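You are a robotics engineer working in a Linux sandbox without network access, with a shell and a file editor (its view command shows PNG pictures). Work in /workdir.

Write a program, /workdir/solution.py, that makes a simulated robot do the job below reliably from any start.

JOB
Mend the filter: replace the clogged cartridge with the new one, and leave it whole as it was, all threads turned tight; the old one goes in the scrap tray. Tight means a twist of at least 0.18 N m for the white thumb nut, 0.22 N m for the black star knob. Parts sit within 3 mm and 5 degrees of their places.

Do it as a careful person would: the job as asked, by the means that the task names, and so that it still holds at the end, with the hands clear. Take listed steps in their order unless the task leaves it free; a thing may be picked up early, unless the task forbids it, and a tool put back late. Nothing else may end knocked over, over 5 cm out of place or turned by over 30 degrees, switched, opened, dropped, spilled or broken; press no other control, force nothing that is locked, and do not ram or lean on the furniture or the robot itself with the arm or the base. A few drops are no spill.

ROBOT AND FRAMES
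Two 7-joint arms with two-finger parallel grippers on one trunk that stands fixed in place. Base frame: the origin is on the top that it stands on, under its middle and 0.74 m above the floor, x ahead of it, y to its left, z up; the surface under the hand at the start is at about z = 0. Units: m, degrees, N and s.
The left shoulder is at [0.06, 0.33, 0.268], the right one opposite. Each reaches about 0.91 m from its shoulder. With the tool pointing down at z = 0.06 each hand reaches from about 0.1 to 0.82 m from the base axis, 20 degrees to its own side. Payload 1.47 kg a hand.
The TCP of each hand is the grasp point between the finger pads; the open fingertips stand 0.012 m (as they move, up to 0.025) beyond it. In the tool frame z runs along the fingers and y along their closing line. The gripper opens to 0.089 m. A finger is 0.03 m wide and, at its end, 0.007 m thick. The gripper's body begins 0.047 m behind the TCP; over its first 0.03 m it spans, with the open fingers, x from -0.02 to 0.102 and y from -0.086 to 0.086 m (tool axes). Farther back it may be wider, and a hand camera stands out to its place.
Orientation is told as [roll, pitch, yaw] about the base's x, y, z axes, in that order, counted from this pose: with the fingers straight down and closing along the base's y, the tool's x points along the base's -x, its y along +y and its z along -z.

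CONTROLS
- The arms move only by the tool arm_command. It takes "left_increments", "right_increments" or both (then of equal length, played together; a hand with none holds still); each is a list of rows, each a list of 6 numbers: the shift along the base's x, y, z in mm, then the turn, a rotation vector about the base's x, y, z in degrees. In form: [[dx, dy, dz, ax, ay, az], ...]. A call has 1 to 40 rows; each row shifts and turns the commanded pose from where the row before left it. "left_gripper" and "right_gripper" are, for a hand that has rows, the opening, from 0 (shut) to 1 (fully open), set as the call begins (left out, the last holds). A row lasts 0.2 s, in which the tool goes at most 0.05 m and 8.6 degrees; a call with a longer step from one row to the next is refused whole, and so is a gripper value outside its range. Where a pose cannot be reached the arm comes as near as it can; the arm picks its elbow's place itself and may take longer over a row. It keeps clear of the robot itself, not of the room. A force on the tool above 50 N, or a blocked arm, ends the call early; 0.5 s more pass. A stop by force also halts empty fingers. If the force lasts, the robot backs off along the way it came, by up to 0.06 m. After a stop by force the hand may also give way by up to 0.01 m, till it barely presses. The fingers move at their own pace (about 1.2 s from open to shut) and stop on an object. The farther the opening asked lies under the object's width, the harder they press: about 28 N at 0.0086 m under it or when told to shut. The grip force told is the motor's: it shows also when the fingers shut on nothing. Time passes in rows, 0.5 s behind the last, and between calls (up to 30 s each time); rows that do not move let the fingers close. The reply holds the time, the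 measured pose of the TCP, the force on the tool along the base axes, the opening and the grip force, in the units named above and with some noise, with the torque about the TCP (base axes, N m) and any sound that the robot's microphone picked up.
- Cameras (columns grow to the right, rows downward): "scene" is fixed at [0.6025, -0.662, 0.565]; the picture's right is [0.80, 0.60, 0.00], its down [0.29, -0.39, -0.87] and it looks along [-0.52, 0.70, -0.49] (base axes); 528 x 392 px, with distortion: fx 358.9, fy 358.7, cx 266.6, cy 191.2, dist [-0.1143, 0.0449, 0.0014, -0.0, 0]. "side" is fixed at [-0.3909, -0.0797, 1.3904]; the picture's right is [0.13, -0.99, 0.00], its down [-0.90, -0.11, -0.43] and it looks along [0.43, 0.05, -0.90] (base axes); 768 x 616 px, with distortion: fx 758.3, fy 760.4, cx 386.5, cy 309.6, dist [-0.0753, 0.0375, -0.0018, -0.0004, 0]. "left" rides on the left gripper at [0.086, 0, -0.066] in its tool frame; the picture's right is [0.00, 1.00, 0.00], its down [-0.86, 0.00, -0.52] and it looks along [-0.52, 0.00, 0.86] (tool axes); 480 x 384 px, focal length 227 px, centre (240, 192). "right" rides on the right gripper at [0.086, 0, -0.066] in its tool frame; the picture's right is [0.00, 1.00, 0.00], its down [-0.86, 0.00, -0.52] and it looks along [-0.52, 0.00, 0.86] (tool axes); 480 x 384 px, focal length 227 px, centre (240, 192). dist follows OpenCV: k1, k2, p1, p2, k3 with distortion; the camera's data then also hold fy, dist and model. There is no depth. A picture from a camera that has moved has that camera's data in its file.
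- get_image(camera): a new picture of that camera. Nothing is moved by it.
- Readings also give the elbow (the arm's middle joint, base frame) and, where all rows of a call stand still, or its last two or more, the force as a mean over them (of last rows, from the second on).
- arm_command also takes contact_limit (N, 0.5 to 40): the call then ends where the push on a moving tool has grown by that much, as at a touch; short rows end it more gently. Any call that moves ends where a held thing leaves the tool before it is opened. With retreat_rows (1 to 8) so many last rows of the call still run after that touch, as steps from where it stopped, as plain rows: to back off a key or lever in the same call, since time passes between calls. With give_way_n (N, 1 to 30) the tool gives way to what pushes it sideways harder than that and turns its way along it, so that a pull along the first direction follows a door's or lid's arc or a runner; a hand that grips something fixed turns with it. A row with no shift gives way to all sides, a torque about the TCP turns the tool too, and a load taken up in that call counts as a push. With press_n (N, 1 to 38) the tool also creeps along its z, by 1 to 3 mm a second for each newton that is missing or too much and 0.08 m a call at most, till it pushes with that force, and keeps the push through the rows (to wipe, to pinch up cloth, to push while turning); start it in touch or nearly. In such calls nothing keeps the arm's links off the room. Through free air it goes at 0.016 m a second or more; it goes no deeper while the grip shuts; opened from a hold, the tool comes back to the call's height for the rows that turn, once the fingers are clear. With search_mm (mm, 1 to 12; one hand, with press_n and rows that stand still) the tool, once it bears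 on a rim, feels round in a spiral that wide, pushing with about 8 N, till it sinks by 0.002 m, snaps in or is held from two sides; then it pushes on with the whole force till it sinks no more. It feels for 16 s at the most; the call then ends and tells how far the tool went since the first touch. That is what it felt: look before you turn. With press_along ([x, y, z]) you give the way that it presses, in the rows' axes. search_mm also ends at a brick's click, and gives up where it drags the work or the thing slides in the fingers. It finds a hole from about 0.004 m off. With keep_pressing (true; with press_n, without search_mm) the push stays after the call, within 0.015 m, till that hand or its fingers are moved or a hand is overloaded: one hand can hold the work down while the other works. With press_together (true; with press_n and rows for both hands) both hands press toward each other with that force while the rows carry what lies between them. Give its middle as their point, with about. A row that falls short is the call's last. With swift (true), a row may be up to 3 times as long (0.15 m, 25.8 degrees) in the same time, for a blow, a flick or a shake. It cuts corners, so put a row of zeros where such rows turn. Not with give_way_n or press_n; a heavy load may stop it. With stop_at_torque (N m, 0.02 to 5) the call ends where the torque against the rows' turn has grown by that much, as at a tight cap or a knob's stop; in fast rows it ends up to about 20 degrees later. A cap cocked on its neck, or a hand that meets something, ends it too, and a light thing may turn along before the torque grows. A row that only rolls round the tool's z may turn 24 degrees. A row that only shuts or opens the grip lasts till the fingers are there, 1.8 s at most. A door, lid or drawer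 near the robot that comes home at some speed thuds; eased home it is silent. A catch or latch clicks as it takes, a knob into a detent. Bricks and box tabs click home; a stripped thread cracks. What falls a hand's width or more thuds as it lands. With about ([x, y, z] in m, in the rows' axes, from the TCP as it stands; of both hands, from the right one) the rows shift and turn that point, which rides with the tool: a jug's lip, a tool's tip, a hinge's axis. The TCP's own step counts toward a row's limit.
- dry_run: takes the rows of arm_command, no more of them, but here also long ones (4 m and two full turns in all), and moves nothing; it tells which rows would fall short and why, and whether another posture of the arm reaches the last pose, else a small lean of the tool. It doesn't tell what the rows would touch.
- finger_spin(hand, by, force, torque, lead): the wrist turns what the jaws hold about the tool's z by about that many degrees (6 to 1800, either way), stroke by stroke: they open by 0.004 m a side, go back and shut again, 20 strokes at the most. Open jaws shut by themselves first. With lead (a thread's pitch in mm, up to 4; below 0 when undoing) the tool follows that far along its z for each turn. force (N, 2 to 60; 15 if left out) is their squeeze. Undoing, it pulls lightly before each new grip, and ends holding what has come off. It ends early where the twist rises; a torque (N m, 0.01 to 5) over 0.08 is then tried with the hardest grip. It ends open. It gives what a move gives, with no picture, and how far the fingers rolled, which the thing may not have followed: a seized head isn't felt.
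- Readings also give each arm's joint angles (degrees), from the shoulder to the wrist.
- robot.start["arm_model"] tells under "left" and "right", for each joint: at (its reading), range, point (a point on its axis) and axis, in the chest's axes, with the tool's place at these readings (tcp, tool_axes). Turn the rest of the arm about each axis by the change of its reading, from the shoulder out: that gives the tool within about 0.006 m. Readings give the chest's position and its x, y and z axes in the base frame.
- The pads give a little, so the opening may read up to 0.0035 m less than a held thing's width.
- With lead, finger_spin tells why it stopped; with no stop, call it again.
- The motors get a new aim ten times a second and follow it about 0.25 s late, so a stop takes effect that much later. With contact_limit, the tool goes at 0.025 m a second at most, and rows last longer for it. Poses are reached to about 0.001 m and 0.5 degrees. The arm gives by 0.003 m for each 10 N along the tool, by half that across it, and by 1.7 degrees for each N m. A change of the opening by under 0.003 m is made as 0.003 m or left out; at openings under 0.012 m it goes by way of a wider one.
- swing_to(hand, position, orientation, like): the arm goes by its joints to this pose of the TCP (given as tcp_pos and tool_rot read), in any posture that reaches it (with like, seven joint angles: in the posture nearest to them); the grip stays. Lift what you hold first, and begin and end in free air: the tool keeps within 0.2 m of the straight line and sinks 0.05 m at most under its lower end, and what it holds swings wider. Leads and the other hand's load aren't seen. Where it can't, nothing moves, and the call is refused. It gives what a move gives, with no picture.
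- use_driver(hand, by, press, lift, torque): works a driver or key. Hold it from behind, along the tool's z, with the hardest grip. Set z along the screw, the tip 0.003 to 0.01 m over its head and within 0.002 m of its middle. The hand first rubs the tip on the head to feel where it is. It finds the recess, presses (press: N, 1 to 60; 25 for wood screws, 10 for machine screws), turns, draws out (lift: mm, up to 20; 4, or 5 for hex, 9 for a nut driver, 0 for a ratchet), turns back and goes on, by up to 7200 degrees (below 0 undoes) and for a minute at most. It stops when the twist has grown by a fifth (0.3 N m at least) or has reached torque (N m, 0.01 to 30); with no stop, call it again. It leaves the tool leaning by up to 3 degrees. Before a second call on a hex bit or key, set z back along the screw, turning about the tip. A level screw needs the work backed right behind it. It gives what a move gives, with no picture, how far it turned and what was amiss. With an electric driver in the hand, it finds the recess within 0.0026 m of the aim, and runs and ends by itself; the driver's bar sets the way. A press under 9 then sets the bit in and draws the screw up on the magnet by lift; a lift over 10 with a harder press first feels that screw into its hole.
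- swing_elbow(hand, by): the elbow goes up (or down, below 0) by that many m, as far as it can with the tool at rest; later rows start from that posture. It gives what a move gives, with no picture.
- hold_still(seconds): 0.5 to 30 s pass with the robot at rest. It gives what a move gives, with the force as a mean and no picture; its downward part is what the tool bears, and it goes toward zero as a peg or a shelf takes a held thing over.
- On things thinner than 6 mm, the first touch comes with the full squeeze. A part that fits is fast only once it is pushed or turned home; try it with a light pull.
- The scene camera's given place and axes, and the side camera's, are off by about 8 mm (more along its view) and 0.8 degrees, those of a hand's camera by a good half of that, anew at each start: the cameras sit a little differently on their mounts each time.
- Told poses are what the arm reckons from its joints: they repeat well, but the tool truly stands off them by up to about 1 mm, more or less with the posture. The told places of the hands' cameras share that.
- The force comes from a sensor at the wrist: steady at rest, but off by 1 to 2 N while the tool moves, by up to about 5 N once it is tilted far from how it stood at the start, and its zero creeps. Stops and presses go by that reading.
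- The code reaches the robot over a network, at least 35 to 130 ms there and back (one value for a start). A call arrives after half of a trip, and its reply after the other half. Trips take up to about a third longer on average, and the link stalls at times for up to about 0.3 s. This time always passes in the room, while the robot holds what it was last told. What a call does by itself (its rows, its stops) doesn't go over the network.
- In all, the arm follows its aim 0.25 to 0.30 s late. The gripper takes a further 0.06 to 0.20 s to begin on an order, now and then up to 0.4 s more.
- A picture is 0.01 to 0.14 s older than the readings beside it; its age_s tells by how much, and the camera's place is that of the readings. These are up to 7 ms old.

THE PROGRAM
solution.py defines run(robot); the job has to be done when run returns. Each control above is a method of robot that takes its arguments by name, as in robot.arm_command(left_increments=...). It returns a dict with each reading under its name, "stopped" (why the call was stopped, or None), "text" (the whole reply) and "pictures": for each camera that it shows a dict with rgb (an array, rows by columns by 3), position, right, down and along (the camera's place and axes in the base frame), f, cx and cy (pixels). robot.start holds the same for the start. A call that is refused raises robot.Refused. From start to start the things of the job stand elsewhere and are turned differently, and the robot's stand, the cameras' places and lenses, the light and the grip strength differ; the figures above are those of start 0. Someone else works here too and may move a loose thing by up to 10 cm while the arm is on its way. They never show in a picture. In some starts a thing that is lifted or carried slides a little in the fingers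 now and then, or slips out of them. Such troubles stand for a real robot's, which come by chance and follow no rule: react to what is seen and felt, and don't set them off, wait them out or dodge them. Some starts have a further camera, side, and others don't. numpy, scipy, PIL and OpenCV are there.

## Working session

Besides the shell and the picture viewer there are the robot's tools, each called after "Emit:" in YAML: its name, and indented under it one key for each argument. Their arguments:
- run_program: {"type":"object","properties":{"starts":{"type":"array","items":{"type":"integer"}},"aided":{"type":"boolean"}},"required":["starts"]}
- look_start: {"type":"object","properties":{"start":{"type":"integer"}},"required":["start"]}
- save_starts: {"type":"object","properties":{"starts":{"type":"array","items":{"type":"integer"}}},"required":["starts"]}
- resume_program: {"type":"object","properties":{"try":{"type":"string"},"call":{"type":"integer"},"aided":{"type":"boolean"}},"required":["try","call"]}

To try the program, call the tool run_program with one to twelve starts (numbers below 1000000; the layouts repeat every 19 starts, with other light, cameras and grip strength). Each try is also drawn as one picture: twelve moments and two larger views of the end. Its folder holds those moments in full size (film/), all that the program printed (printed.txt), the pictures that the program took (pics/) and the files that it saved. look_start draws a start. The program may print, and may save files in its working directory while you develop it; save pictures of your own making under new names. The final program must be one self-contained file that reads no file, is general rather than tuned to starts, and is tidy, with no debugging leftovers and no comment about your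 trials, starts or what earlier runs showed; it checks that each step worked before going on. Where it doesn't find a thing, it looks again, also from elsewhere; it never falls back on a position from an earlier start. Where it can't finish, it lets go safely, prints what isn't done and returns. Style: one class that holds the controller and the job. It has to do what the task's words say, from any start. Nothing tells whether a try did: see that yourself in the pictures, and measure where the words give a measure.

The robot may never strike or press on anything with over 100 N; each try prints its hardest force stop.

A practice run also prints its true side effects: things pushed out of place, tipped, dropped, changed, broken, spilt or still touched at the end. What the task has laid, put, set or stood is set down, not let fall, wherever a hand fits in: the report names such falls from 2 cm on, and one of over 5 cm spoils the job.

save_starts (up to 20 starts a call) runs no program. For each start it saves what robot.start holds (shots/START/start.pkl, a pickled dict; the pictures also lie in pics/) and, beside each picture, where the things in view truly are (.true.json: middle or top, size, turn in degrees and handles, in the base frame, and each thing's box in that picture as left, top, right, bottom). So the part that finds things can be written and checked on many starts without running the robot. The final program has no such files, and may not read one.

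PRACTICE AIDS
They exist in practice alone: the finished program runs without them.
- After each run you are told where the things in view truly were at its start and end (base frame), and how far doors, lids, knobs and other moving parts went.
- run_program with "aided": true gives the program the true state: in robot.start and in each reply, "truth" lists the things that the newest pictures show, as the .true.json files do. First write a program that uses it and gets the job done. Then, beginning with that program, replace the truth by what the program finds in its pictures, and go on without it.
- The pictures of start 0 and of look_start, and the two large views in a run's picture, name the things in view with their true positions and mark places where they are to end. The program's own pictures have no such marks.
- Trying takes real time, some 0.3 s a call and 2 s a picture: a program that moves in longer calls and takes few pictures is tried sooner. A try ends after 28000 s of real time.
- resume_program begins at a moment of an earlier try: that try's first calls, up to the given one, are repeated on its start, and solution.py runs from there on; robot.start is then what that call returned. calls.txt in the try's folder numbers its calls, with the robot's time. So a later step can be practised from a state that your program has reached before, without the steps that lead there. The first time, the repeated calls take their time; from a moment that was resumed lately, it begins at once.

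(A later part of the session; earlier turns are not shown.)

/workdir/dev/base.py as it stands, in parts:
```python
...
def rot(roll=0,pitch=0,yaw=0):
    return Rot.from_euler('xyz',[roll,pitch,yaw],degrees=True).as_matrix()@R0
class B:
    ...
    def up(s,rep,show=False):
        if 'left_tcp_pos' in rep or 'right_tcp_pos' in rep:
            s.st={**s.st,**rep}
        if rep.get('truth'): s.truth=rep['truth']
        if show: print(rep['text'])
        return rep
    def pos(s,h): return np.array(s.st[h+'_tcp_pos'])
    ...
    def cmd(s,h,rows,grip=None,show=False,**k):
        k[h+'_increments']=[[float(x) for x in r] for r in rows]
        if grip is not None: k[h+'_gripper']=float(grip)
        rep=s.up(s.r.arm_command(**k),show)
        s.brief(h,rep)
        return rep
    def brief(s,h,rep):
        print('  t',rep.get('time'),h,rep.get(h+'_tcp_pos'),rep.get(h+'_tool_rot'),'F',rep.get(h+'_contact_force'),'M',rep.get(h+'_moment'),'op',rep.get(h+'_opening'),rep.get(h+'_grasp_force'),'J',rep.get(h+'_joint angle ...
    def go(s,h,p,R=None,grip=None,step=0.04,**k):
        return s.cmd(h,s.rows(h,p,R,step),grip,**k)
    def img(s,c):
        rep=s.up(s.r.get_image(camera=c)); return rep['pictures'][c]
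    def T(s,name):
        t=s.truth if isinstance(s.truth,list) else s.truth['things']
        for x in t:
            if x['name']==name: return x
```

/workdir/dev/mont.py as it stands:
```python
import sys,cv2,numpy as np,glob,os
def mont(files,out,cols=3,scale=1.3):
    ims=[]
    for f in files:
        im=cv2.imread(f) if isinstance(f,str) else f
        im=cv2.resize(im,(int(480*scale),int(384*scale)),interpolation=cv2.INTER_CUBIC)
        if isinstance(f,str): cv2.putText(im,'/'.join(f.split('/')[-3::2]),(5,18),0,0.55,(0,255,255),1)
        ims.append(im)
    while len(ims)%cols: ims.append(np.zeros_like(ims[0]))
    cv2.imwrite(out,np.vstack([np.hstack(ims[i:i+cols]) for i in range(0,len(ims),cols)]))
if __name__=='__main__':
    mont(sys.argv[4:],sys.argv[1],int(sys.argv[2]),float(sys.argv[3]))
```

```bash
cd /workdir; cut -c1-260 runs/007_start2/printed.txt; tail -3 runs/007_start2/calls.txt;  python3 dev/mont.py v/a.png 4 1.0 $(ls runs/006_start2/pics/*right.png | tail -4) $(ls runs/007_start2/pics/*right.png | tail -8)
```

```text
  t 477.2 right [0.2192, -0.0296, 0.2087] [-0.2, 0.0, 0.1] F [0.5, 0.1, 0.0] M [-0.02, 0.08, 0.01] op 0.0279 27.9 J [104.3, -30.9, -37.8, 142.8, -20.6, 64.2, -100.1] stop None
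  t 478.7 right [0.1299, -0.151, 0.2098] [0.1, -0.2, 0.2] F [0.5, 0.1, 0.0] M [-0.02, 0.1, 0.0] op 0.0279 28.2 J [95.6, -66.6, -20.5, 163.3, -19.0, 82.3, -90.5] stop None
  t 480.3 right [0.1297, -0.1499, 0.0504] [-0.1, 0.1, -0.3] F [0.4, 0.2, 0.0] M [-0.03, 0.08, 0.02] op 0.0279 27.8 J [94.3, -46.2, -43.5, 181.1, -44.1, 45.4, -84.5] stop None
  t 482.7 right [0.1306, -0.1492, 0.0327] [-0.1, 0.1, 0.2] F [0.6, 0.4, 0.7] M [-0.03, 0.08, 0.01] op 0.0279 27.8 J [111.8, -54.8, -70.1, 178.5, -68.9, 55.4, -70.2] stop stopped in row 1 (right hand): the force on the tool changed by as much as was asked; the 
{'name': 'white thumb nut', 'centre': [0.131, -0.149, 0.01], 'size': [0.04, 0.04, 0.02], 'yaw': -92.0, 'tilt': 0, 'foot_top_z': [0.0, 0.02]}
  t 484.2 right [0.1305, -0.1492, 0.0326] [-0.1, 0.1, 0.2] F [0.6, 0.3, 0.1] M [-0.04, 0.09, 0.01] op 0.058 0.1 J [111.8, -54.8, -70.1, 178.5, -68.9, 55.4, -70.2] stop None
  t 485.3 right [0.13, -0.1498, 0.0795] [0.3, 0.0, -0.3] F [0.4, 0.2, -0.1] M [-0.03, 0.08, 0.01] op 0.058 0.1 J [107.8, -68.2, -55.6, 177.7, -55.0, 69.2, -73.9] stop None
{'name': 'white thumb nut', 'centre': [0.13, -0.149, 0.01], 'size': [0.04, 0.04, 0.02], 'yaw': -92.0, 'tilt': 0, 'foot_top_z': [0.0, 0.02]}
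  t 486.9 right [0.1294, -0.1513, 0.2204] [0.2, -0.2, 0.1] F [0.3, 0.3, 0.1] M [-0.04, 0.05, 0.01] op 0.058 0.0 J [116.4, -75.6, -31.7, 160.1, -30.8, 92.5, -74.0] stop None
  t 488.5 right [0.221, -0.0291, 0.2201] [-0.7, 0.1, 0.1] F [0.4, 0.2, 0.3] M [-0.02, 0.06, 0.02] op 0.08 0.0 J [131.8, -49.4, -56.1, 138.5, -39.9, 78.7, -82.5] stop None
  t 489.9 right [0.2189, -0.0305, 0.1394] [-0.1, 0.0, 0.1] F [0.5, -0.1, -0.1] M [0.0, 0.08, 0.02] op 0.08 0.0 J [133.3, -47.0, -67.1, 147.2, -48.0, 65.3, -80.1] stop None
  t 492.1 right [0.2191, -0.03, 0.1122] [0.2, -0.1, 0.1] F [-0.3, -0.6, 1.0] M [0.03, 0.04, 0.02] op 0.08 0.1 J [135.0, -44.6, -72.3, 149.1, -50.7, 59.8, -79.5] stop stopped in row 2 (right hand): the force on the tool changed by as much as was asked; the comm
89 490.0 s get_image
90 492.1 s arm_command
91 492.2 s get_image
```

View /workdir/v/a.png

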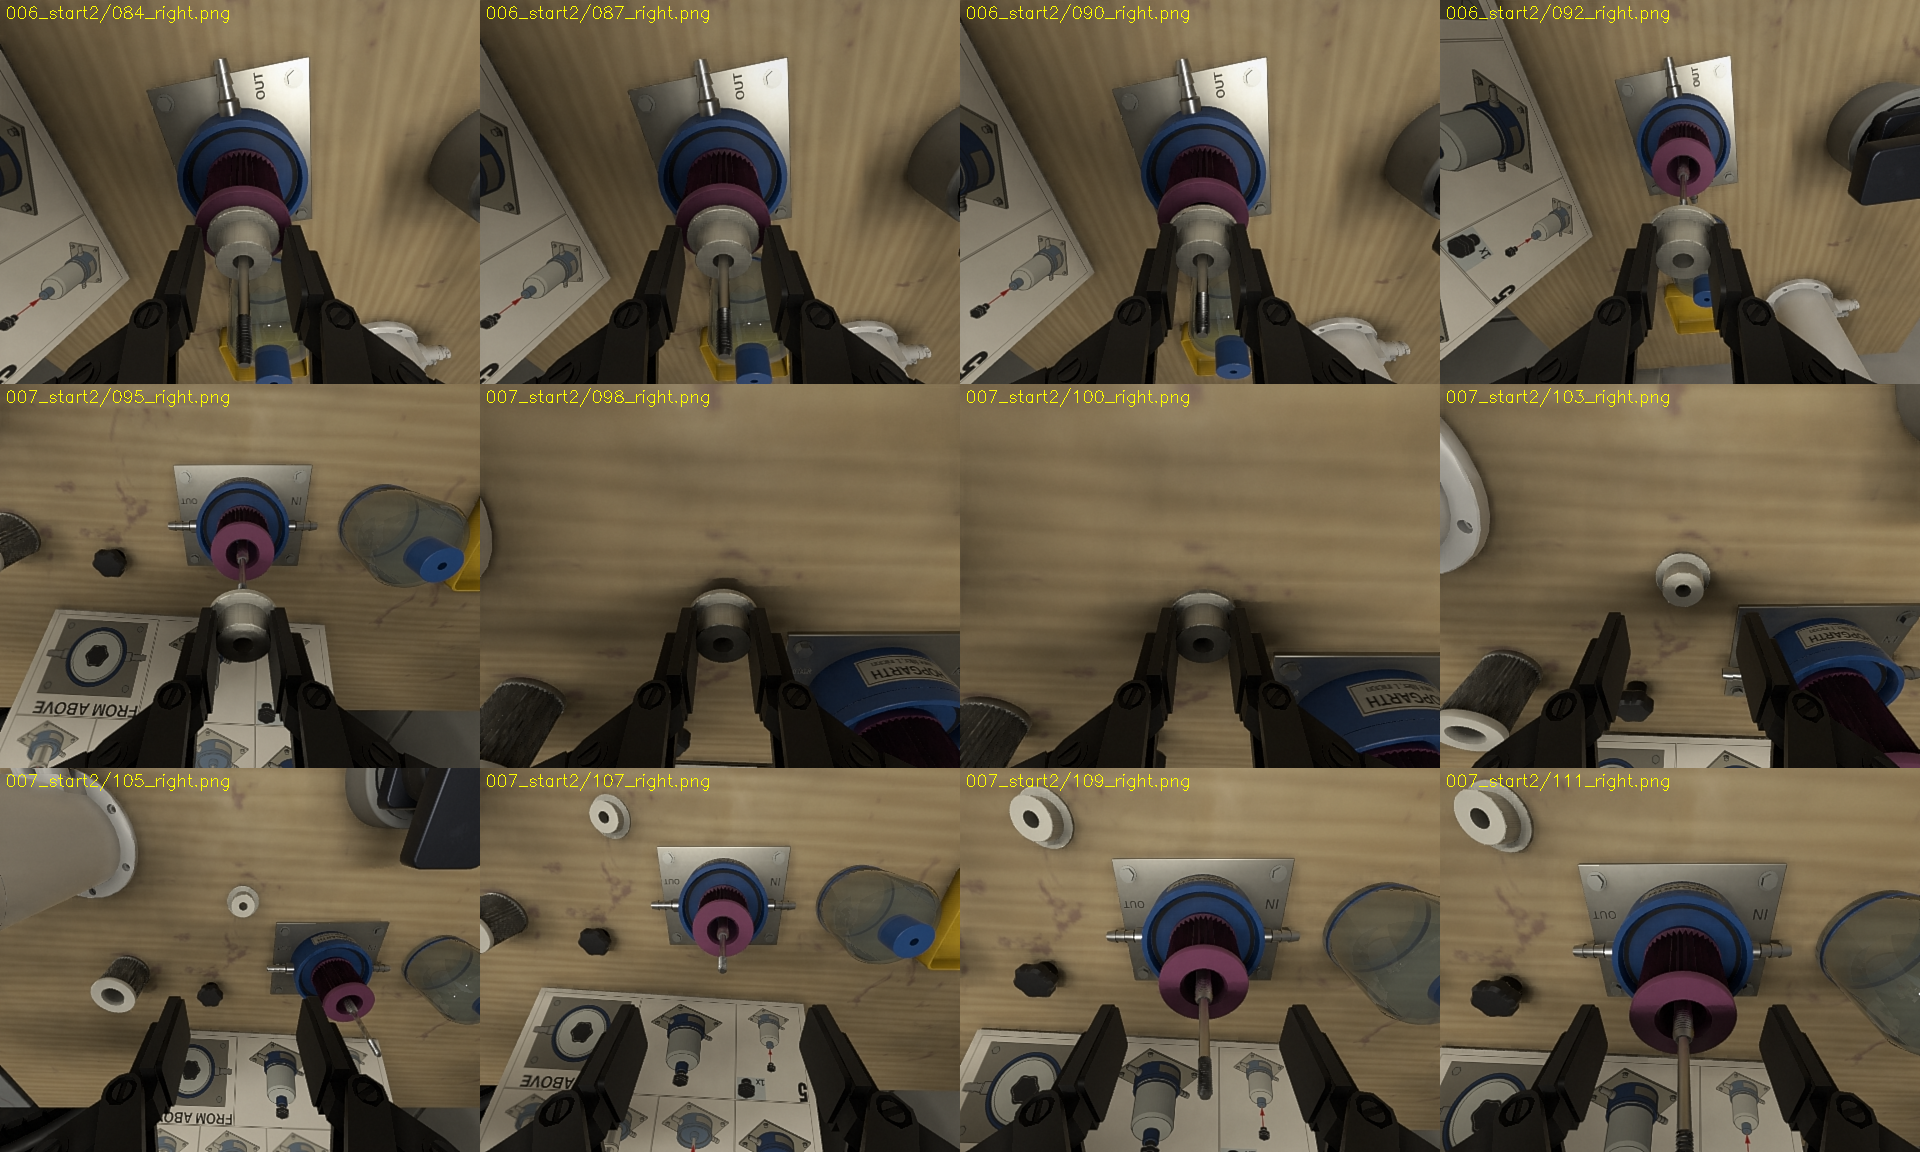

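```bash
cd /workdir; python3 dev/mont.py v/a.png 4 1.0 shots/{1,2,3,4,5,7,9,10,12,13,16,17}/pics/000_scene.png; python3 dev/mont.py v/b.png 4 1.0 shots/{4,9,13,16,17,6}/pics/000_{left,right}.png
```

```text
(no output)
```

View /workdir/v/a.png

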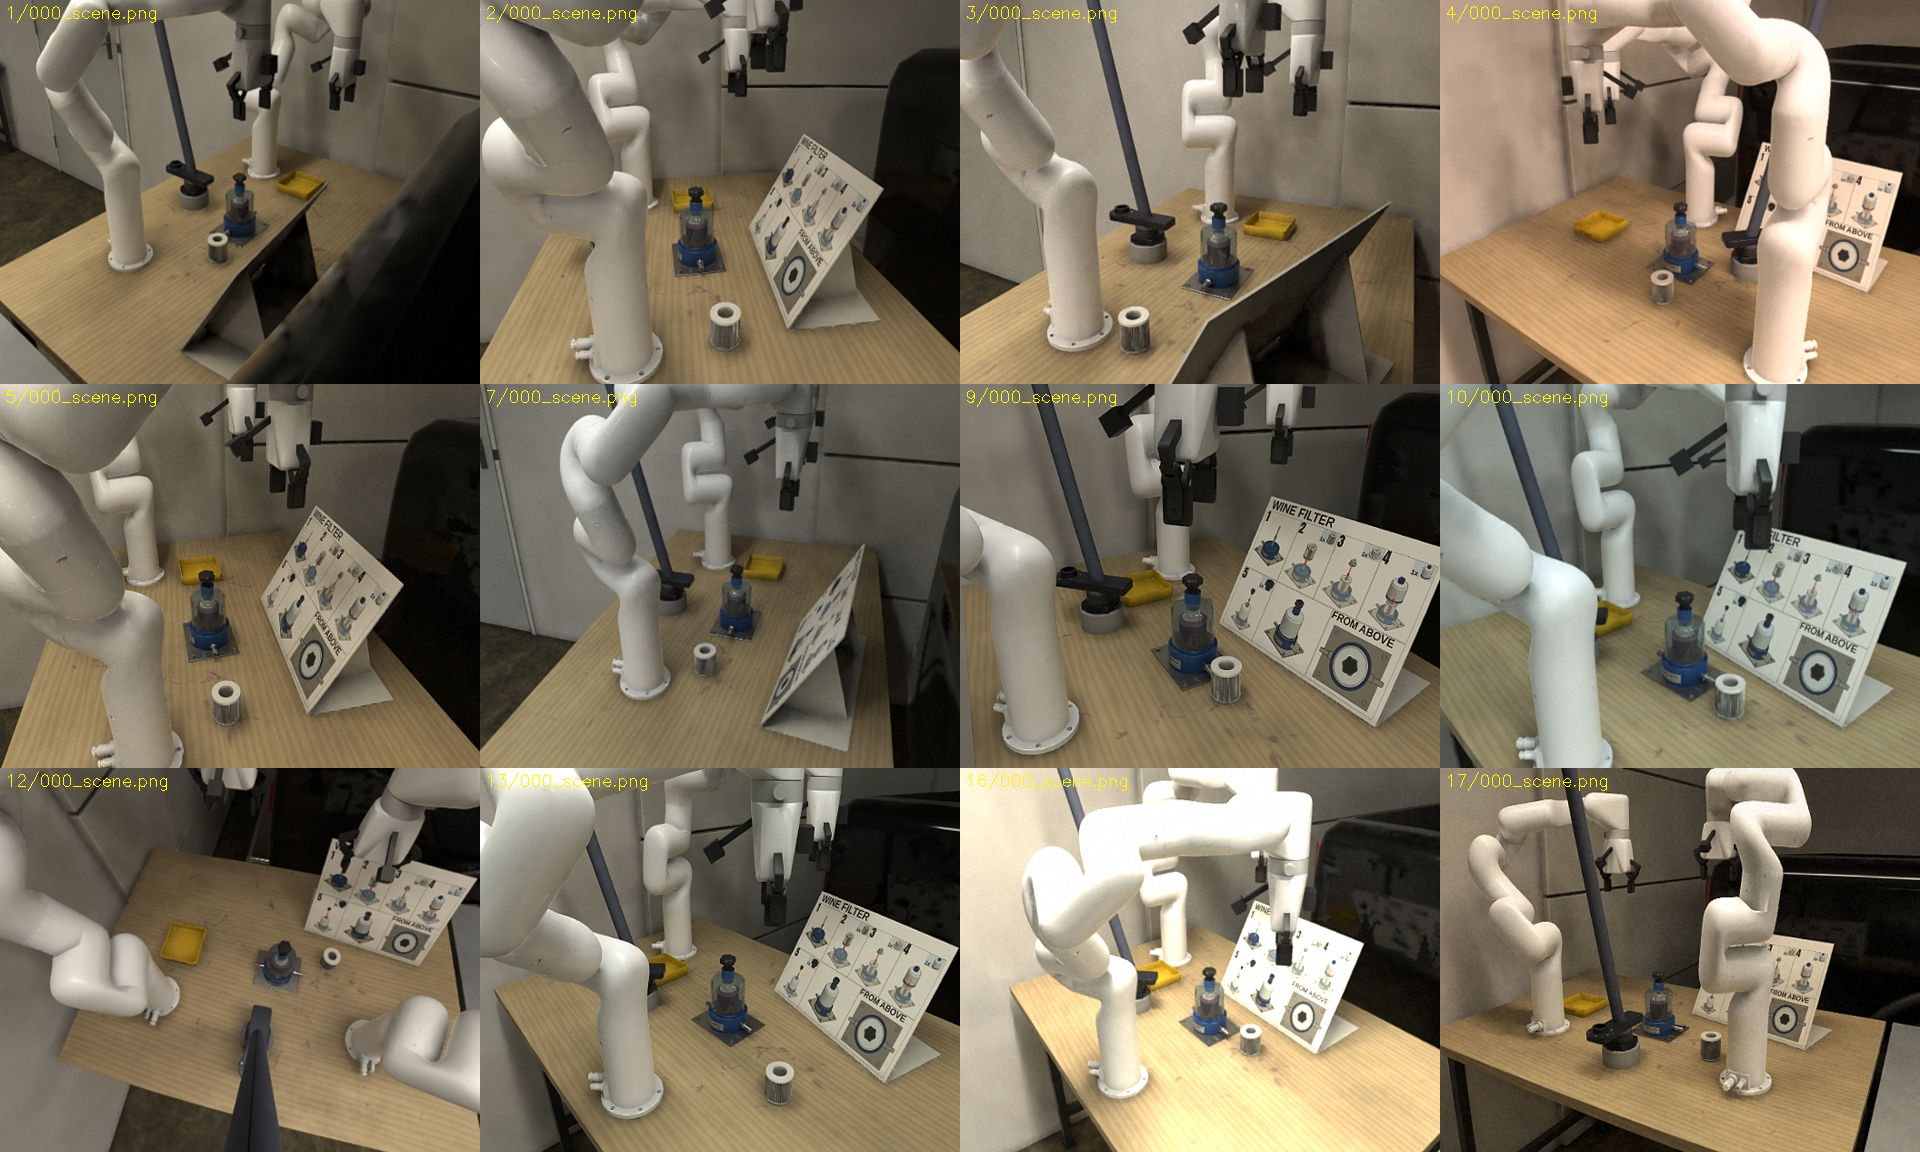

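View /workdir/v/b.png

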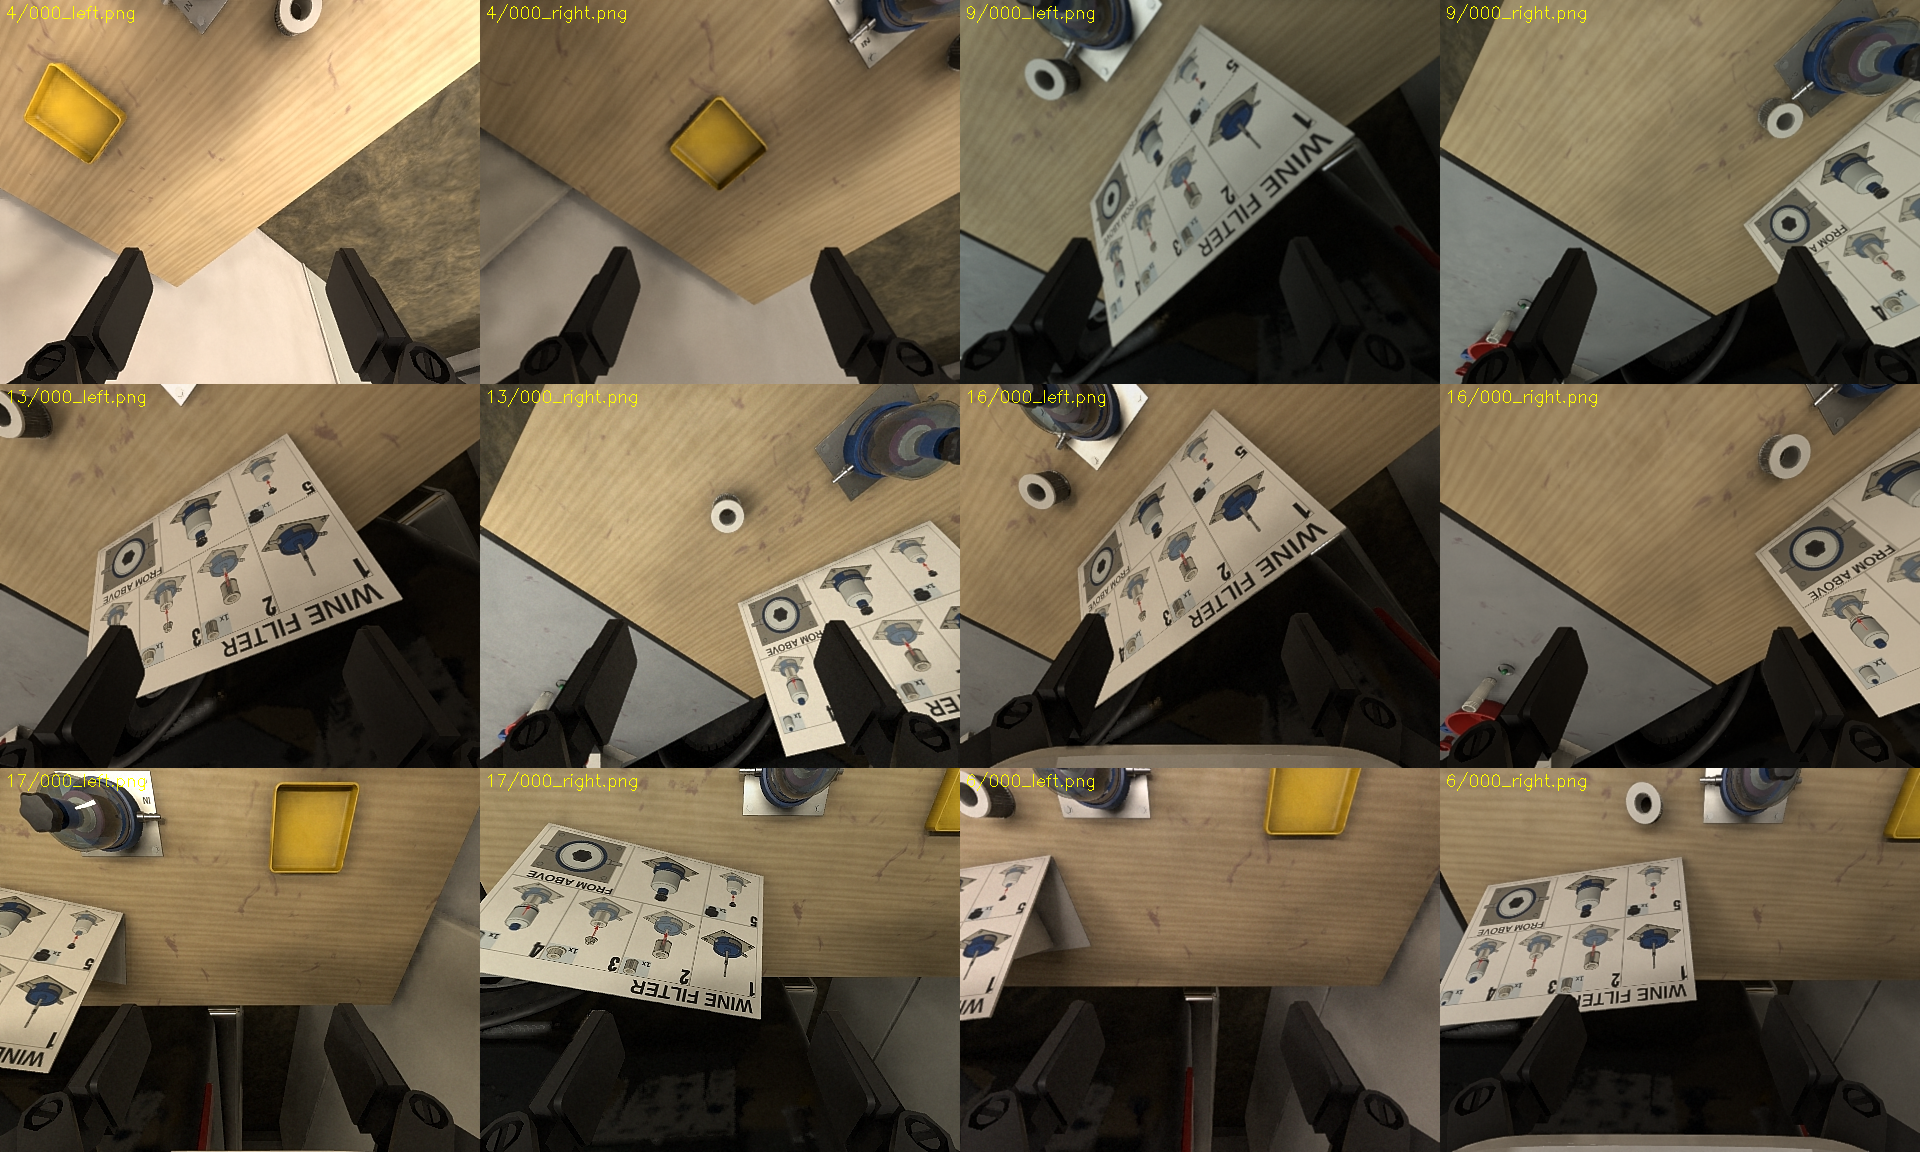

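```bash
cd /workdir; cat > dev/e2.py <<'EOF'
def tilt(yaw,t=33): return rot(0,-t,yaw)
def run(robot):
    b=B(robot)
    h='right'
    c=np.array([0.22,-0.03])
    b.go(h,[*c,0.22],rot(),grip=1.0)
    R=tilt(60); z=R[:,2]
    P=lambda xy,zz,R: np.array([*xy,zz])-0.008*R[:,2]
    b.go(h,P(c,0.22,R),R); b.img(h)
    b.go(h,P(c,0.12,R),R); b.img(h)
    b.go(h,P(c,0.078,R),R,contact_limit=4); b.img(h); b.img('scene')
    b.cmd(h,[[0]*6],grip=0.4); b.img(h)
    b.go(h,P(c,0.10,R),R,contact_limit=10); b.img(h); print(b.T('clogged cartridge'))
    b.go(h,P(c,0.26,R),R); b.img(h); print(b.T('clogged cartridge'))
    b.up(robot.hold_still(seconds=1),show=True)
    t=np.array([0.24,0.305])
    rows=b.rows(h,P(t,0.26,tilt(80)),tilt(80),step=1,ang=90)+[[0,0,-210,0,0,0]]
    print(robot.dry_run(right_increments=rows)['text'])
    b.go('left',[0.35,0.38,0.55],rot())
    print(robot.dry_run(right_increments=rows)['text'])
    R=tilt(80)
    b.go(h,P(t,0.26,R),R); b.img(h)
    b.go(h,P(t,0.07,R),R); b.img(h)
    b.go(h,P(t,0.04,R),R,contact_limit=3); b.img(h); print(b.T('clogged cartridge')); b.img('scene')
    b.cmd(h,[[0]*6],grip=1); b.img(h)
    b.go(h,P(t,0.24,R),R); b.img(h); print(b.T('clogged cartridge'))
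    n=np.array([0.238,-0.319])
    for yaw in range(-180,180,30):
        R=tilt(yaw)
        rows=b.rows(h,P(c,0.26,tilt(0)),tilt(0),step=1,ang=200)
        d=(P(n,0.26,R)-P(c,0.26,tilt(0)))*1000
        rows+=[[*d,0,0,yaw],[0,0,-215,0,0,0]]
        print(yaw,robot.dry_run(right_increments=rows)['text'])
EOF
cat dev/base.py dev/e2.py > solution.py
```

```text
(no output)
```

Emit:
resume_program:
  try: "007_start2"
  call: 91
  aided: true

```text
start 2: the program ran to its end; ended at 518 s after 41 calls; force stops 0; side effects: filter clogged on the floor; filter clogged was dropped, not set down; picture: runs/008_start2/film.png
truly, at the start (base frame, m): cartridge middle [0.238, -0.319, 0.03], turned 156.0 degrees; clear filter bell middle [0.22, -0.03, 0.091], turned -90.0 degrees; white thumb nut middle [0.22, -0.03, 0.104], turned -90.0 degrees; black star knob middle [0.22, -0.03, 0.161], turned -90.0 degrees; clogged cartridge middle [0.22, -0.03, 0.064], turned -90.0 degrees; filter scrap top [0.24, 0.305, 0.004], turned -90.0 degrees; leaflet middle [0.47, -0.115, 0.133], turned -94.0 degrees; scrap tray middle [0.24, 0.305, 0.015], turned -90.0 degrees
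truly, at the end (base frame, m): cartridge middle [0.238, -0.319, 0.03], turned 156.0 degrees; clear filter bell middle [0.221, 0.13, 0.057], turned -90.0 degrees; white thumb nut middle [0.13, -0.149, 0.01], turned -92.0 degrees; black star knob middle [0.27, -0.199, 0.014], turned 90.0 degrees; clogged cartridge middle [0.782, 0.576, -0.71], turned 166.0 degrees; filter scrap top [0.24, 0.305, 0.004], turned -90.0 degrees; scrap tray middle [0.24, 0.305, 0.015], turned -90.0 degrees
.5] stop None
  t 513.5 right [0.2363, 0.2454, 0.2645] [0.0, -33.2, 76.9] F [0.1, -1.2, -0.1] M [0.1, 0.02, 0.03] op 0.056 27.9 J [175.3, -38.1, -91.3, 114.5, -60.3, 40.7, -145.4] stop None
{'name': 'clogged cartridge', 'centre': [0.238, 0.25, 0.244], 'size': [0.056, 0.056, 0.06], 'yaw': -73.0, 'tilt': 0, 'foot_top_z': [0.214, 0.275]}
  t 515.1 right [0.2361, 0.2455, 0.2652] [0.0, -33.2, 76.9] F [-0.2, -1.2, 0.5] M [0.13, -0.01, 0.02] op 0.0888 0.0 J [175.2, -38.1, -91.2, 114.5, -60.2, 40.8, -145.5] stop None
  t 516.1 right [0.2361, 0.2456, 0.2652] [0.0, -33.2, 76.9] F [-0.2, -1.2, 0.6] M [0.11, 0.0, 0.02] op 0.0888 0.1 J [175.2, -38.1, -91.2, 114.5, -60.2, 40.8, -145.5] stop None
{'name': 'clogged cartridge', 'centre': [0.659, 0.569, 0.026], 'size': [0.056, 0.056, 0.06], 'yaw': 49.0, 'tilt': 76, 'foot_top_z': [-0.017, 0.07]}
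-180 every row is in reach
-150 every row is in reach
-120 every row is in reach
-90 every row is in reach
-60 right hand would fall short: row 3 (row 3: the arm would meet the robot's body; short by 0.024 m and 0.0 degrees; another posture of the arm reaches the last pose)
-30 right hand would fall short: row 3 (row 3: joint 2, 4 at its end (1 is at the shoulder); short by 0.115 m and 0.0 degrees; no clear posture reaches the last pose from here; it does with the tool turned by [-11.0, 6.0, -8.0] degrees about the base axes)
0 right hand would fall short: row 2, 3 (row 2: the arm would meet the robot's body; short by 0.072 m and 0.0 degrees; no clear posture reaches the last pose from here)
30 right hand would fall short: row 2, 3 (row 2: the arm would meet the robot's body; short by 0.112 m and 12.0 degrees; no clear posture reaches the last pose from here; it does with the tool turned by [2.0, 14.0, 6.0] degrees about the base axes)
60 right hand would fall short: row 2, 3 (row 2: the arm would meet the robot's body; short by 0.124 m and 25.0 degrees; another posture of the arm reaches the last pose)
90 right hand would fall short: row 2, 3 (row 2: joint 2, 7 at its end (1 is at the shoulder); short by 0.095 m and 29.0 degrees; another posture of the arm reaches the last pose)
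120 right hand would fall short: row 2, 3 (row 2: joint 2, 7 at its end (1 is at the shoulder); short by 0.12 m and 49.0 degrees; another posture of the arm reaches the last pose)
150 right hand would fall short: row 2, 3 (row 2: joint 2, 7 at its end (1 is at the shoulder); short by 0.14 m and 72.0 degrees; another posture of the arm reaches the last pose)
```

```bash
cd /workdir; grep -vE "^(left|right|chest)[_ ][tcmogjeap]" runs/008_start2/printed.txt | cut -c1-260 | head -24 ; tail -16 runs/008_start2/calls.txt | head -5;  python3 dev/mont.py v/a.png 4 1.0 $(ls runs/008_start2/pics/*.png | tail -16)
```

```text
  t 493.5 right [0.2212, -0.0298, 0.2204] [0.4, 0.3, 0.0] F [0.1, 0.2, 0.4] M [-0.04, 0.03, 0.01] op 0.0888 0.0 J [130.5, -50.0, -55.5, 139.4, -39.9, 77.7, -82.7] stop None
  t 496.0 right [0.2166, -0.0337, 0.2261] [-0.1, -33.1, 59.7] F [-0.3, -1.5, 0.5] M [0.16, -0.01, 0.07] op 0.0888 0.1 J [118.8, -79.3, -48.2, 164.6, -72.9, 68.2, -127.2] stop None
  t 497.4 right [0.2182, -0.0335, 0.1275] [-0.1, -33.0, 60.2] F [0.0, -1.2, 1.0] M [0.1, 0.03, 0.05] op 0.0888 0.0 J [116.6, -74.6, -71.7, 171.4, -98.5, 57.6, -120.6] stop None
  t 499.9 right [0.2181, -0.0336, 0.0845] [-0.1, -33.0, 60.2] F [-0.1, -1.5, 0.8] M [0.15, 0.02, 0.06] op 0.0888 0.0 J [119.8, -71.2, -84.3, 171.3, -112.8, 54.2, -114.9] stop None
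  t 501.8 right [0.218, -0.0337, 0.0843] [-0.1, -33.0, 60.2] F [-0.2, -1.5, 1.3] M [0.14, 0.03, 0.06] op 0.056 28.5 J [119.8, -71.2, -84.4, 171.3, -112.8, 54.2, -114.9] stop None
  t 503.5 right [0.2178, -0.0341, 0.1063] [0.5, -32.8, 59.4] F [0.0, -1.3, 0.1] M [0.12, 0.03, 0.05] op 0.056 28.1 J [117.6, -72.9, -77.7, 171.6, -105.0, 55.6, -117.6] stop None
{'name': 'clogged cartridge', 'centre': [0.22, -0.03, 0.086], 'size': [0.056, 0.056, 0.06], 'yaw': -91.0, 'tilt': 0, 'foot_top_z': [0.056, 0.116]}
  t 505.4 right [0.2175, -0.0332, 0.2669] [-0.1, -33.0, 60.3] F [-0.1, -1.2, 0.1] M [0.13, 0.01, 0.05] op 0.056 28.4 J [121.0, -78.3, -41.6, 159.3, -65.6, 71.9, -129.7] stop None
{'name': 'clogged cartridge', 'centre': [0.219, -0.03, 0.247], 'size': [0.056, 0.056, 0.06], 'yaw': -90.0, 'tilt': 0, 'foot_top_z': [0.216, 0.277]}
time: 507.1
right hand would fall short: row 1, 2 (row 1: joint 1 at its end (1 is at the shoulder); short by 0.055 m and 3.0 degrees; another posture of the arm reaches the last pose)
  t 509.1 left [0.35, 0.3802, 0.5503] [0.0, -0.1, 0.0] F [-0.3, 0.5, 0.2] M [-0.08, -0.06, 0.0] op 0.0888 0.0 J [61.7, -29.6, -37.2, 78.0, -21.2, 124.4, -164.1] stop None
right hand would fall short: row 1, 2 (row 1: joint 1 at its end (1 is at the shoulder); short by 0.055 m and 3.0 degrees; another posture of the arm reaches the last pose)
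  t 511.5 right [0.2372, 0.2465, 0.267] [0.1, -33.3, 76.8] F [-0.1, -1.0, 0.0] M [0.06, 0.01, 0.02] op 0.056 28.0 J [175.4, -38.2, -91.2, 114.1, -60.0, 41.0, -145.7] stop None
  t 512.5 right [0.2363, 0.2453, 0.2655] [0.0, -33.2, 76.9] F [-0.2, -1.0, -0.3] M [0.1, -0.01, 0.01] op 0.056 27.6 J [175.2, -38.1, -91.1, 114.5, -60.1, 40.9, -145.5] stop None
  t 513.5 right [0.2363, 0.2454, 0.2645] [0.0, -33.2, 76.9] F [0.1, -1.2, -0.1] M [0.1, 0.02, 0.03] op 0.056 27.9 J [175.3, -38.1, -91.3, 114.5, -60.3, 40.7, -145.4] stop None
{'name': 'clogged cartridge', 'centre': [0.238, 0.25, 0.244], 'size': [0.056, 0.056, 0.06], 'yaw': -73.0, 'tilt': 0, 'foot_top_z': [0.214, 0.275]}
  t 515.1 right [0.2361, 0.2455, 0.2652] [0.0, -33.2, 76.9] F [-0.2, -1.2, 0.5] M [0.13, -0.01, 0.02] op 0.0888 0.0 J [175.2, -38.1, -91.2, 114.5, -60.2, 40.8, -145.5] stop None
  t 516.1 right [0.2361, 0.2456, 0.2652] [0.0, -33.2, 76.9] F [-0.2, -1.2, 0.6] M [0.11, 0.0, 0.02] op 0.0888 0.1 J [175.2, -38.1, -91.2, 114.5, -60.2, 40.8, -145.5] stop None
{'name': 'clogged cartridge', 'centre': [0.659, 0.569, 0.026], 'size': [0.056, 0.056, 0.06], 'yaw': 49.0, 'tilt': 76, 'foot_top_z': [-0.017, 0.07]}
-180 every row is in reach
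-150 every row is in reach
-120 every row is in reach
-90 every row is in reach
117 515.1 s arm_command
118 515.2 s get_image
119 516.1 s arm_command
120 516.2 s get_image
121 516.3 s dry_run
```

View /workdir/v/a.png

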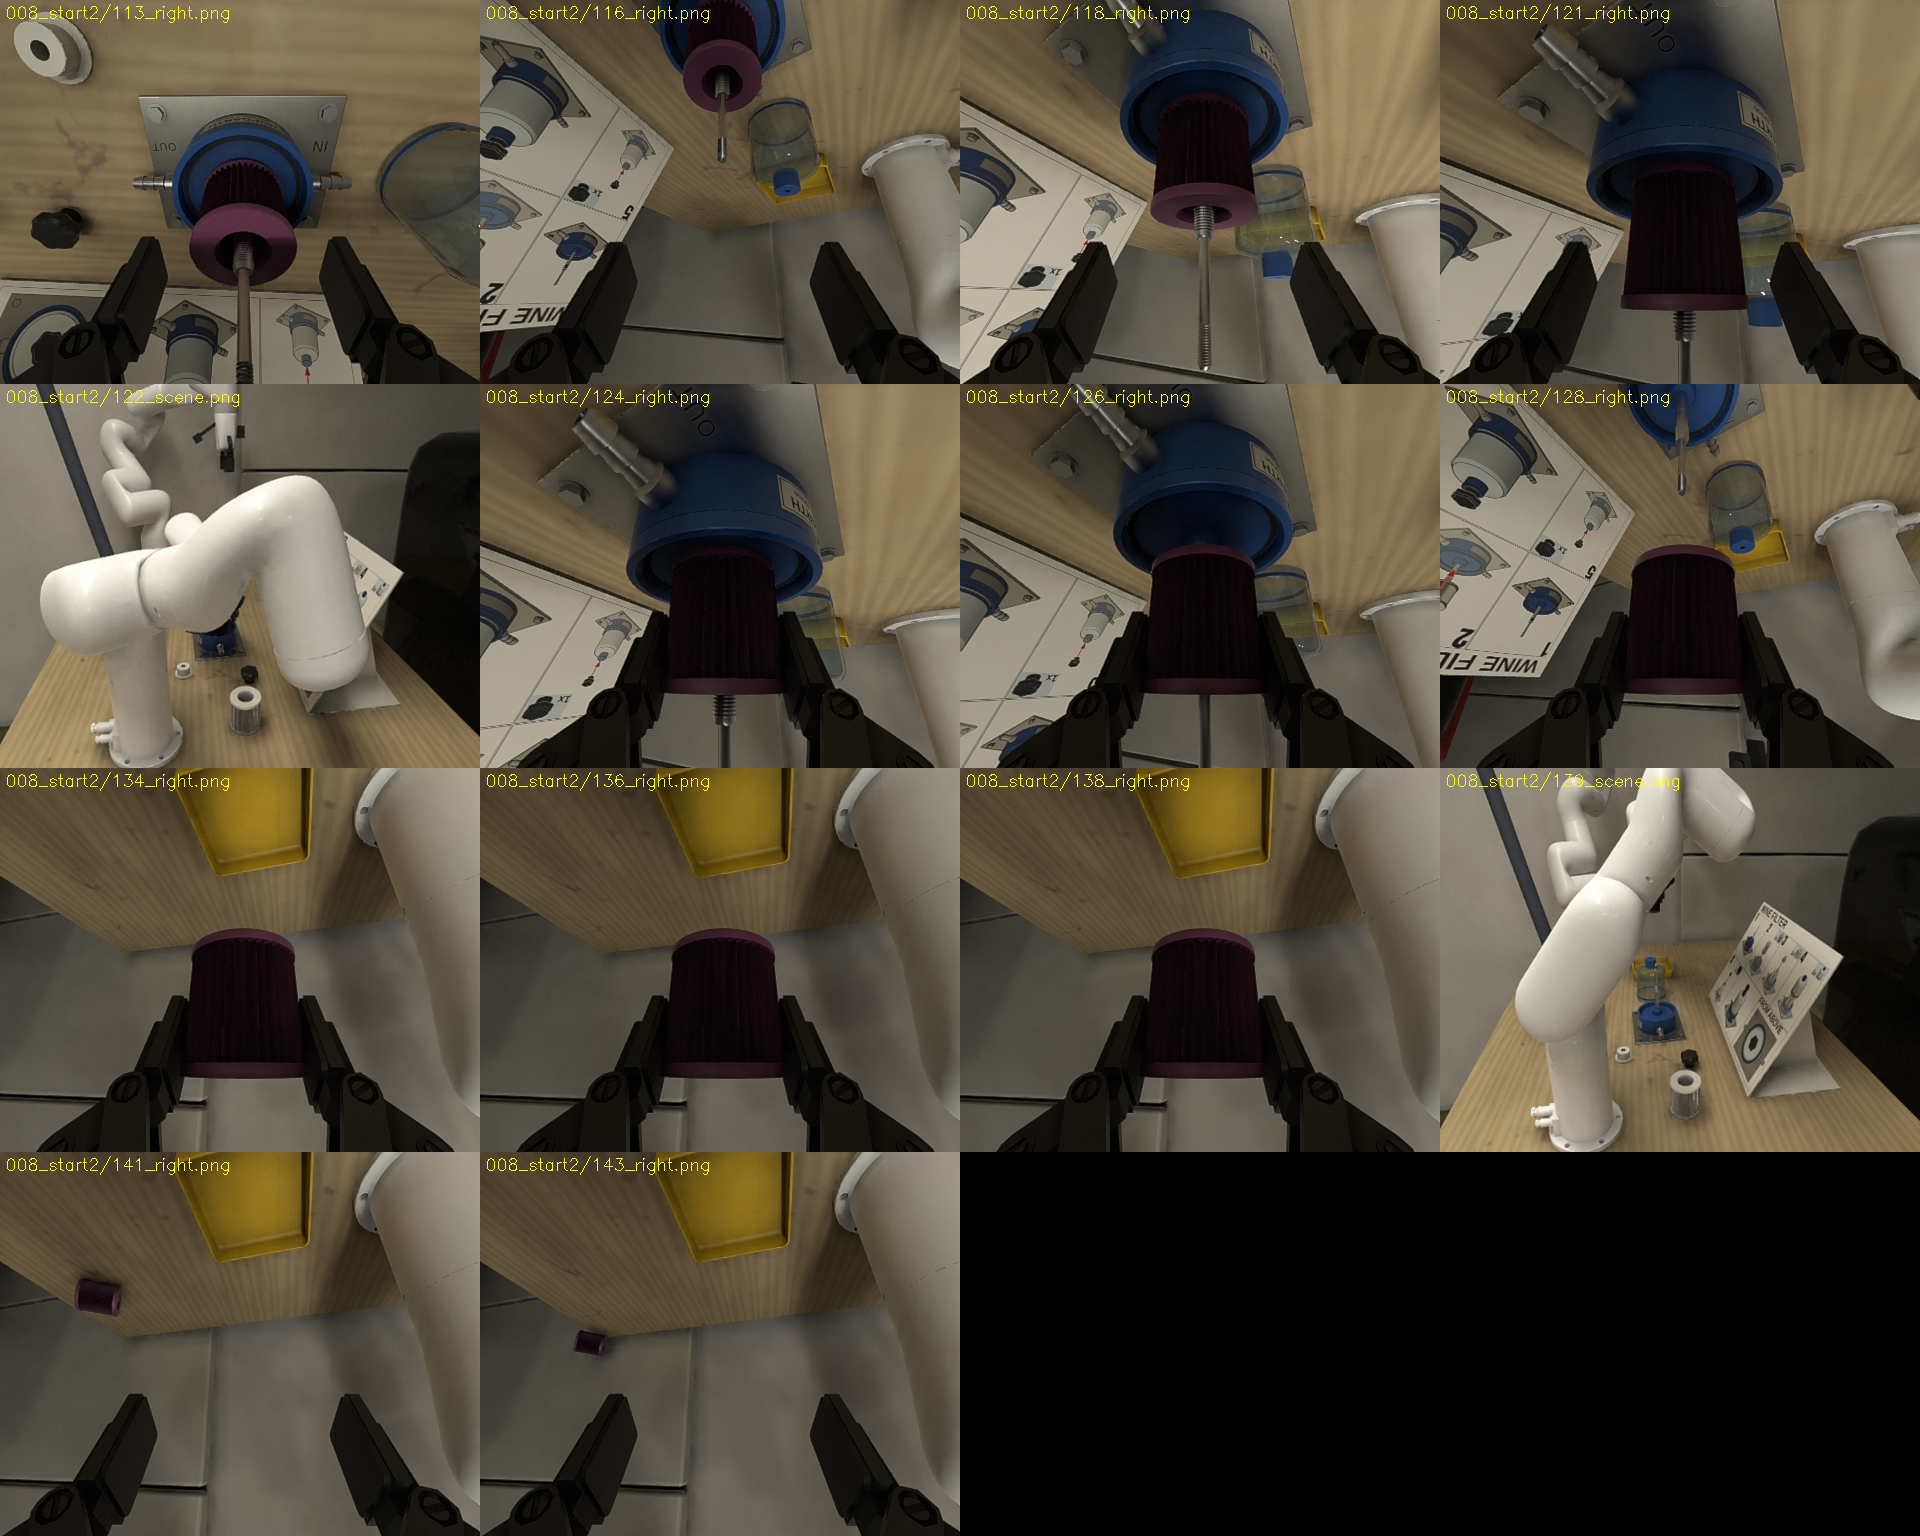

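```bash
cd /workdir; sed -n 100,108p runs/008_start2/calls.txt; cat > dev/e2.py <<'EOF'
def tilt(yaw,t=33): return rot(0,-t,yaw)
def run(robot):
    b=B(robot)
    h='right'
    c=np.array([0.22,-0.03])
    P=lambda xy,zz,R: np.array([*xy,zz])-0.008*R[:,2]
    def elbow(by=0.3):
        r=b.up(robot.swing_elbow(hand=h,by=by)); b.brief(h,r); print('   elbow',r['right_elbow'],{k:v for k,v in r.items() if not k.startswith(('left','right','chest','text','truth'))})
    print(b.st['right_elbow'])
    elbow(); elbow()
    b.go('left',[0.35,0.38,0.55],rot())
    t=np.array([0.24,0.305])
    R=tilt(80)
    b.go(h,P(t,0.26,R),R); elbow(); b.img(h)
    b.go(h,P(t,0.07,R),R); b.img(h)
    b.go(h,P(t,0.04,R),R,contact_limit=3); b.img(h); print(b.T('clogged cartridge')); b.img('scene')
    assert b.pos(h)[2]<0.07
    b.cmd(h,[[0]*6],grip=1); b.img(h)
    b.go(h,P(t,0.24,R),R); b.img(h); print(b.T('clogged cartridge'))
    b.go(h,P(c,0.26,tilt(0)),tilt(0)); elbow()
    n=np.array([0.238,-0.319])
    R=tilt(-100)
    b.go(h,P(n,0.24,R),R); elbow(); b.img(h)
    b.go(h,P(n,0.12,R),R); b.img(h)
    b.go(h,P(n,0.044,R),R,contact_limit=4); b.img(h); b.img('scene')
    b.cmd(h,[[0]*6],grip=0.4); b.img(h)
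    b.go(h,P(n,0.23,R),R); b.img(h); print(b.T('cartridge'))
    R=tilt(0)
    b.go(h,P(c,0.23,R),R); elbow(); b.img(h); print(b.T('cartridge'))
EOF
cat dev/base.py dev/e2.py > solution.py
```

```text
100 501.8 s arm_command
101 502.0 s get_image
102 503.5 s arm_command
103 503.7 s get_image
104 505.4 s arm_command
105 505.5 s get_image
106 507.1 s hold_still
107 507.2 s dry_run
108 509.1 s arm_command
```

Emit:
resume_program:
  try: "008_start2"
  call: 106
  aided: true

```text
start 2: the program crashed; ended at 518 s after 11 calls; force stops 0; side effects: filter clogged is still touched; picture: runs/009_start2/film.png
truly, at the start (base frame, m): cartridge middle [0.238, -0.319, 0.03], turned 156.0 degrees; clear filter bell middle [0.22, -0.03, 0.091], turned -90.0 degrees; white thumb nut middle [0.22, -0.03, 0.104], turned -90.0 degrees; black star knob middle [0.22, -0.03, 0.161], turned -90.0 degrees; clogged cartridge middle [0.22, -0.03, 0.064], turned -90.0 degrees; filter scrap top [0.24, 0.305, 0.004], turned -90.0 degrees; leaflet middle [0.47, -0.115, 0.133], turned -94.0 degrees; scrap tray middle [0.24, 0.305, 0.015], turned -90.0 degrees
truly, at the end (base frame, m): cartridge middle [0.238, -0.319, 0.03], turned 156.0 degrees; clear filter bell middle [0.221, 0.13, 0.057], turned -90.0 degrees; white thumb nut middle [0.13, -0.149, 0.01], turned -92.0 degrees; black star knob middle [0.27, -0.199, 0.014], turned 90.0 degrees; clogged cartridge middle [0.238, 0.249, 0.243], turned -73.0 degrees; filter scrap top [0.24, 0.305, 0.004], turned -90.0 degrees; scrap tray middle [0.24, 0.305, 0.015], turned -90.0 degrees
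[0.2327, -0.552, 0.3659]
  t 508.7 right [0.2175, -0.0334, 0.2669] [-0.1, -33.0, 60.2] F [0.0, -1.5, 0.1] M [0.14, 0.03, 0.06] op 0.056 27.8 J [78.5, -56.6, -15.8, 164.4, -25.7, 40.2, -159.2] stop None
   elbow [0.0311, -0.5449, 0.4712] {'stopped': None, 'time': 508.7, 'pictures': {}}
  t 509.9 right [0.2177, -0.0333, 0.2666] [-0.1, -33.0, 60.2] F [0.0, -1.5, -0.2] M [0.16, 0.03, 0.07] op 0.056 28.2 J [69.5, -55.3, -7.1, 165.2, -13.0, 37.5, -168.5] stop None
   elbow [-0.0081, -0.53, 0.4778] {'stopped': None, 'time': 509.9, 'pictures': {}}
  t 511.6 left [0.35, 0.3797, 0.5503] [0.0, -0.1, -0.1] F [-0.4, 0.2, 0.0] M [-0.03, -0.06, -0.02] op 0.0888 0.0 J [61.7, -29.6, -37.1, 78.0, -21.2, 124.4, -164.1] stop None
  t 514.5 right [0.2359, 0.245, 0.2675] [0.0, -33.2, 76.8] F [0.0, -1.3, -0.3] M [0.14, 0.0, 0.03] op 0.056 27.2 J [175.3, -29.8, -95.0, 115.6, -50.0, 34.8, -150.9] stop None
  t 515.4 right [0.2359, 0.2447, 0.2673] [0.0, -33.2, 76.8] F [-0.1, -1.4, -0.4] M [0.16, 0.0, 0.03] op 0.056 28.2 J [175.3, -29.7, -95.0, 115.6, -49.9, 34.8, -151.0] stop None
   elbow [0.213, -0.2903, 0.5201] {'stopped': None, 'time': 515.4, 'pictures': {}}
  t 516.7 right [0.2369, 0.2452, 0.2639] [0.0, -33.2, 76.8] F [-0.1, -1.3, -0.1] M [0.11, 0.01, 0.02] op 0.056 27.9 J [175.3, -39.2, -90.8, 114.4, -61.5, 41.6, -144.8] stop None
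  t 517.6 right [0.2367, 0.2454, 0.2622] [0.0, -33.2, 76.8] F [-0.1, -1.0, -0.1] M [0.09, 0.01, 0.01] op 0.056 27.4 J [175.4, -39.2, -91.0, 114.5, -61.7, 41.4, -144.7] stop None
{'name': 'clogged cartridge', 'centre': [0.238, 0.249, 0.243], 'size': [0.056, 0.056, 0.06], 'yaw': -73.0, 'tilt': 0, 'foot_top_z': [0.212, 0.273]}
Traceback (most recent call last):
  File "solution.py", line 54, in run
    assert b.pos(h)[2]<0.07
           ^^^^^^^^^^^^^^^^
AssertionError
```

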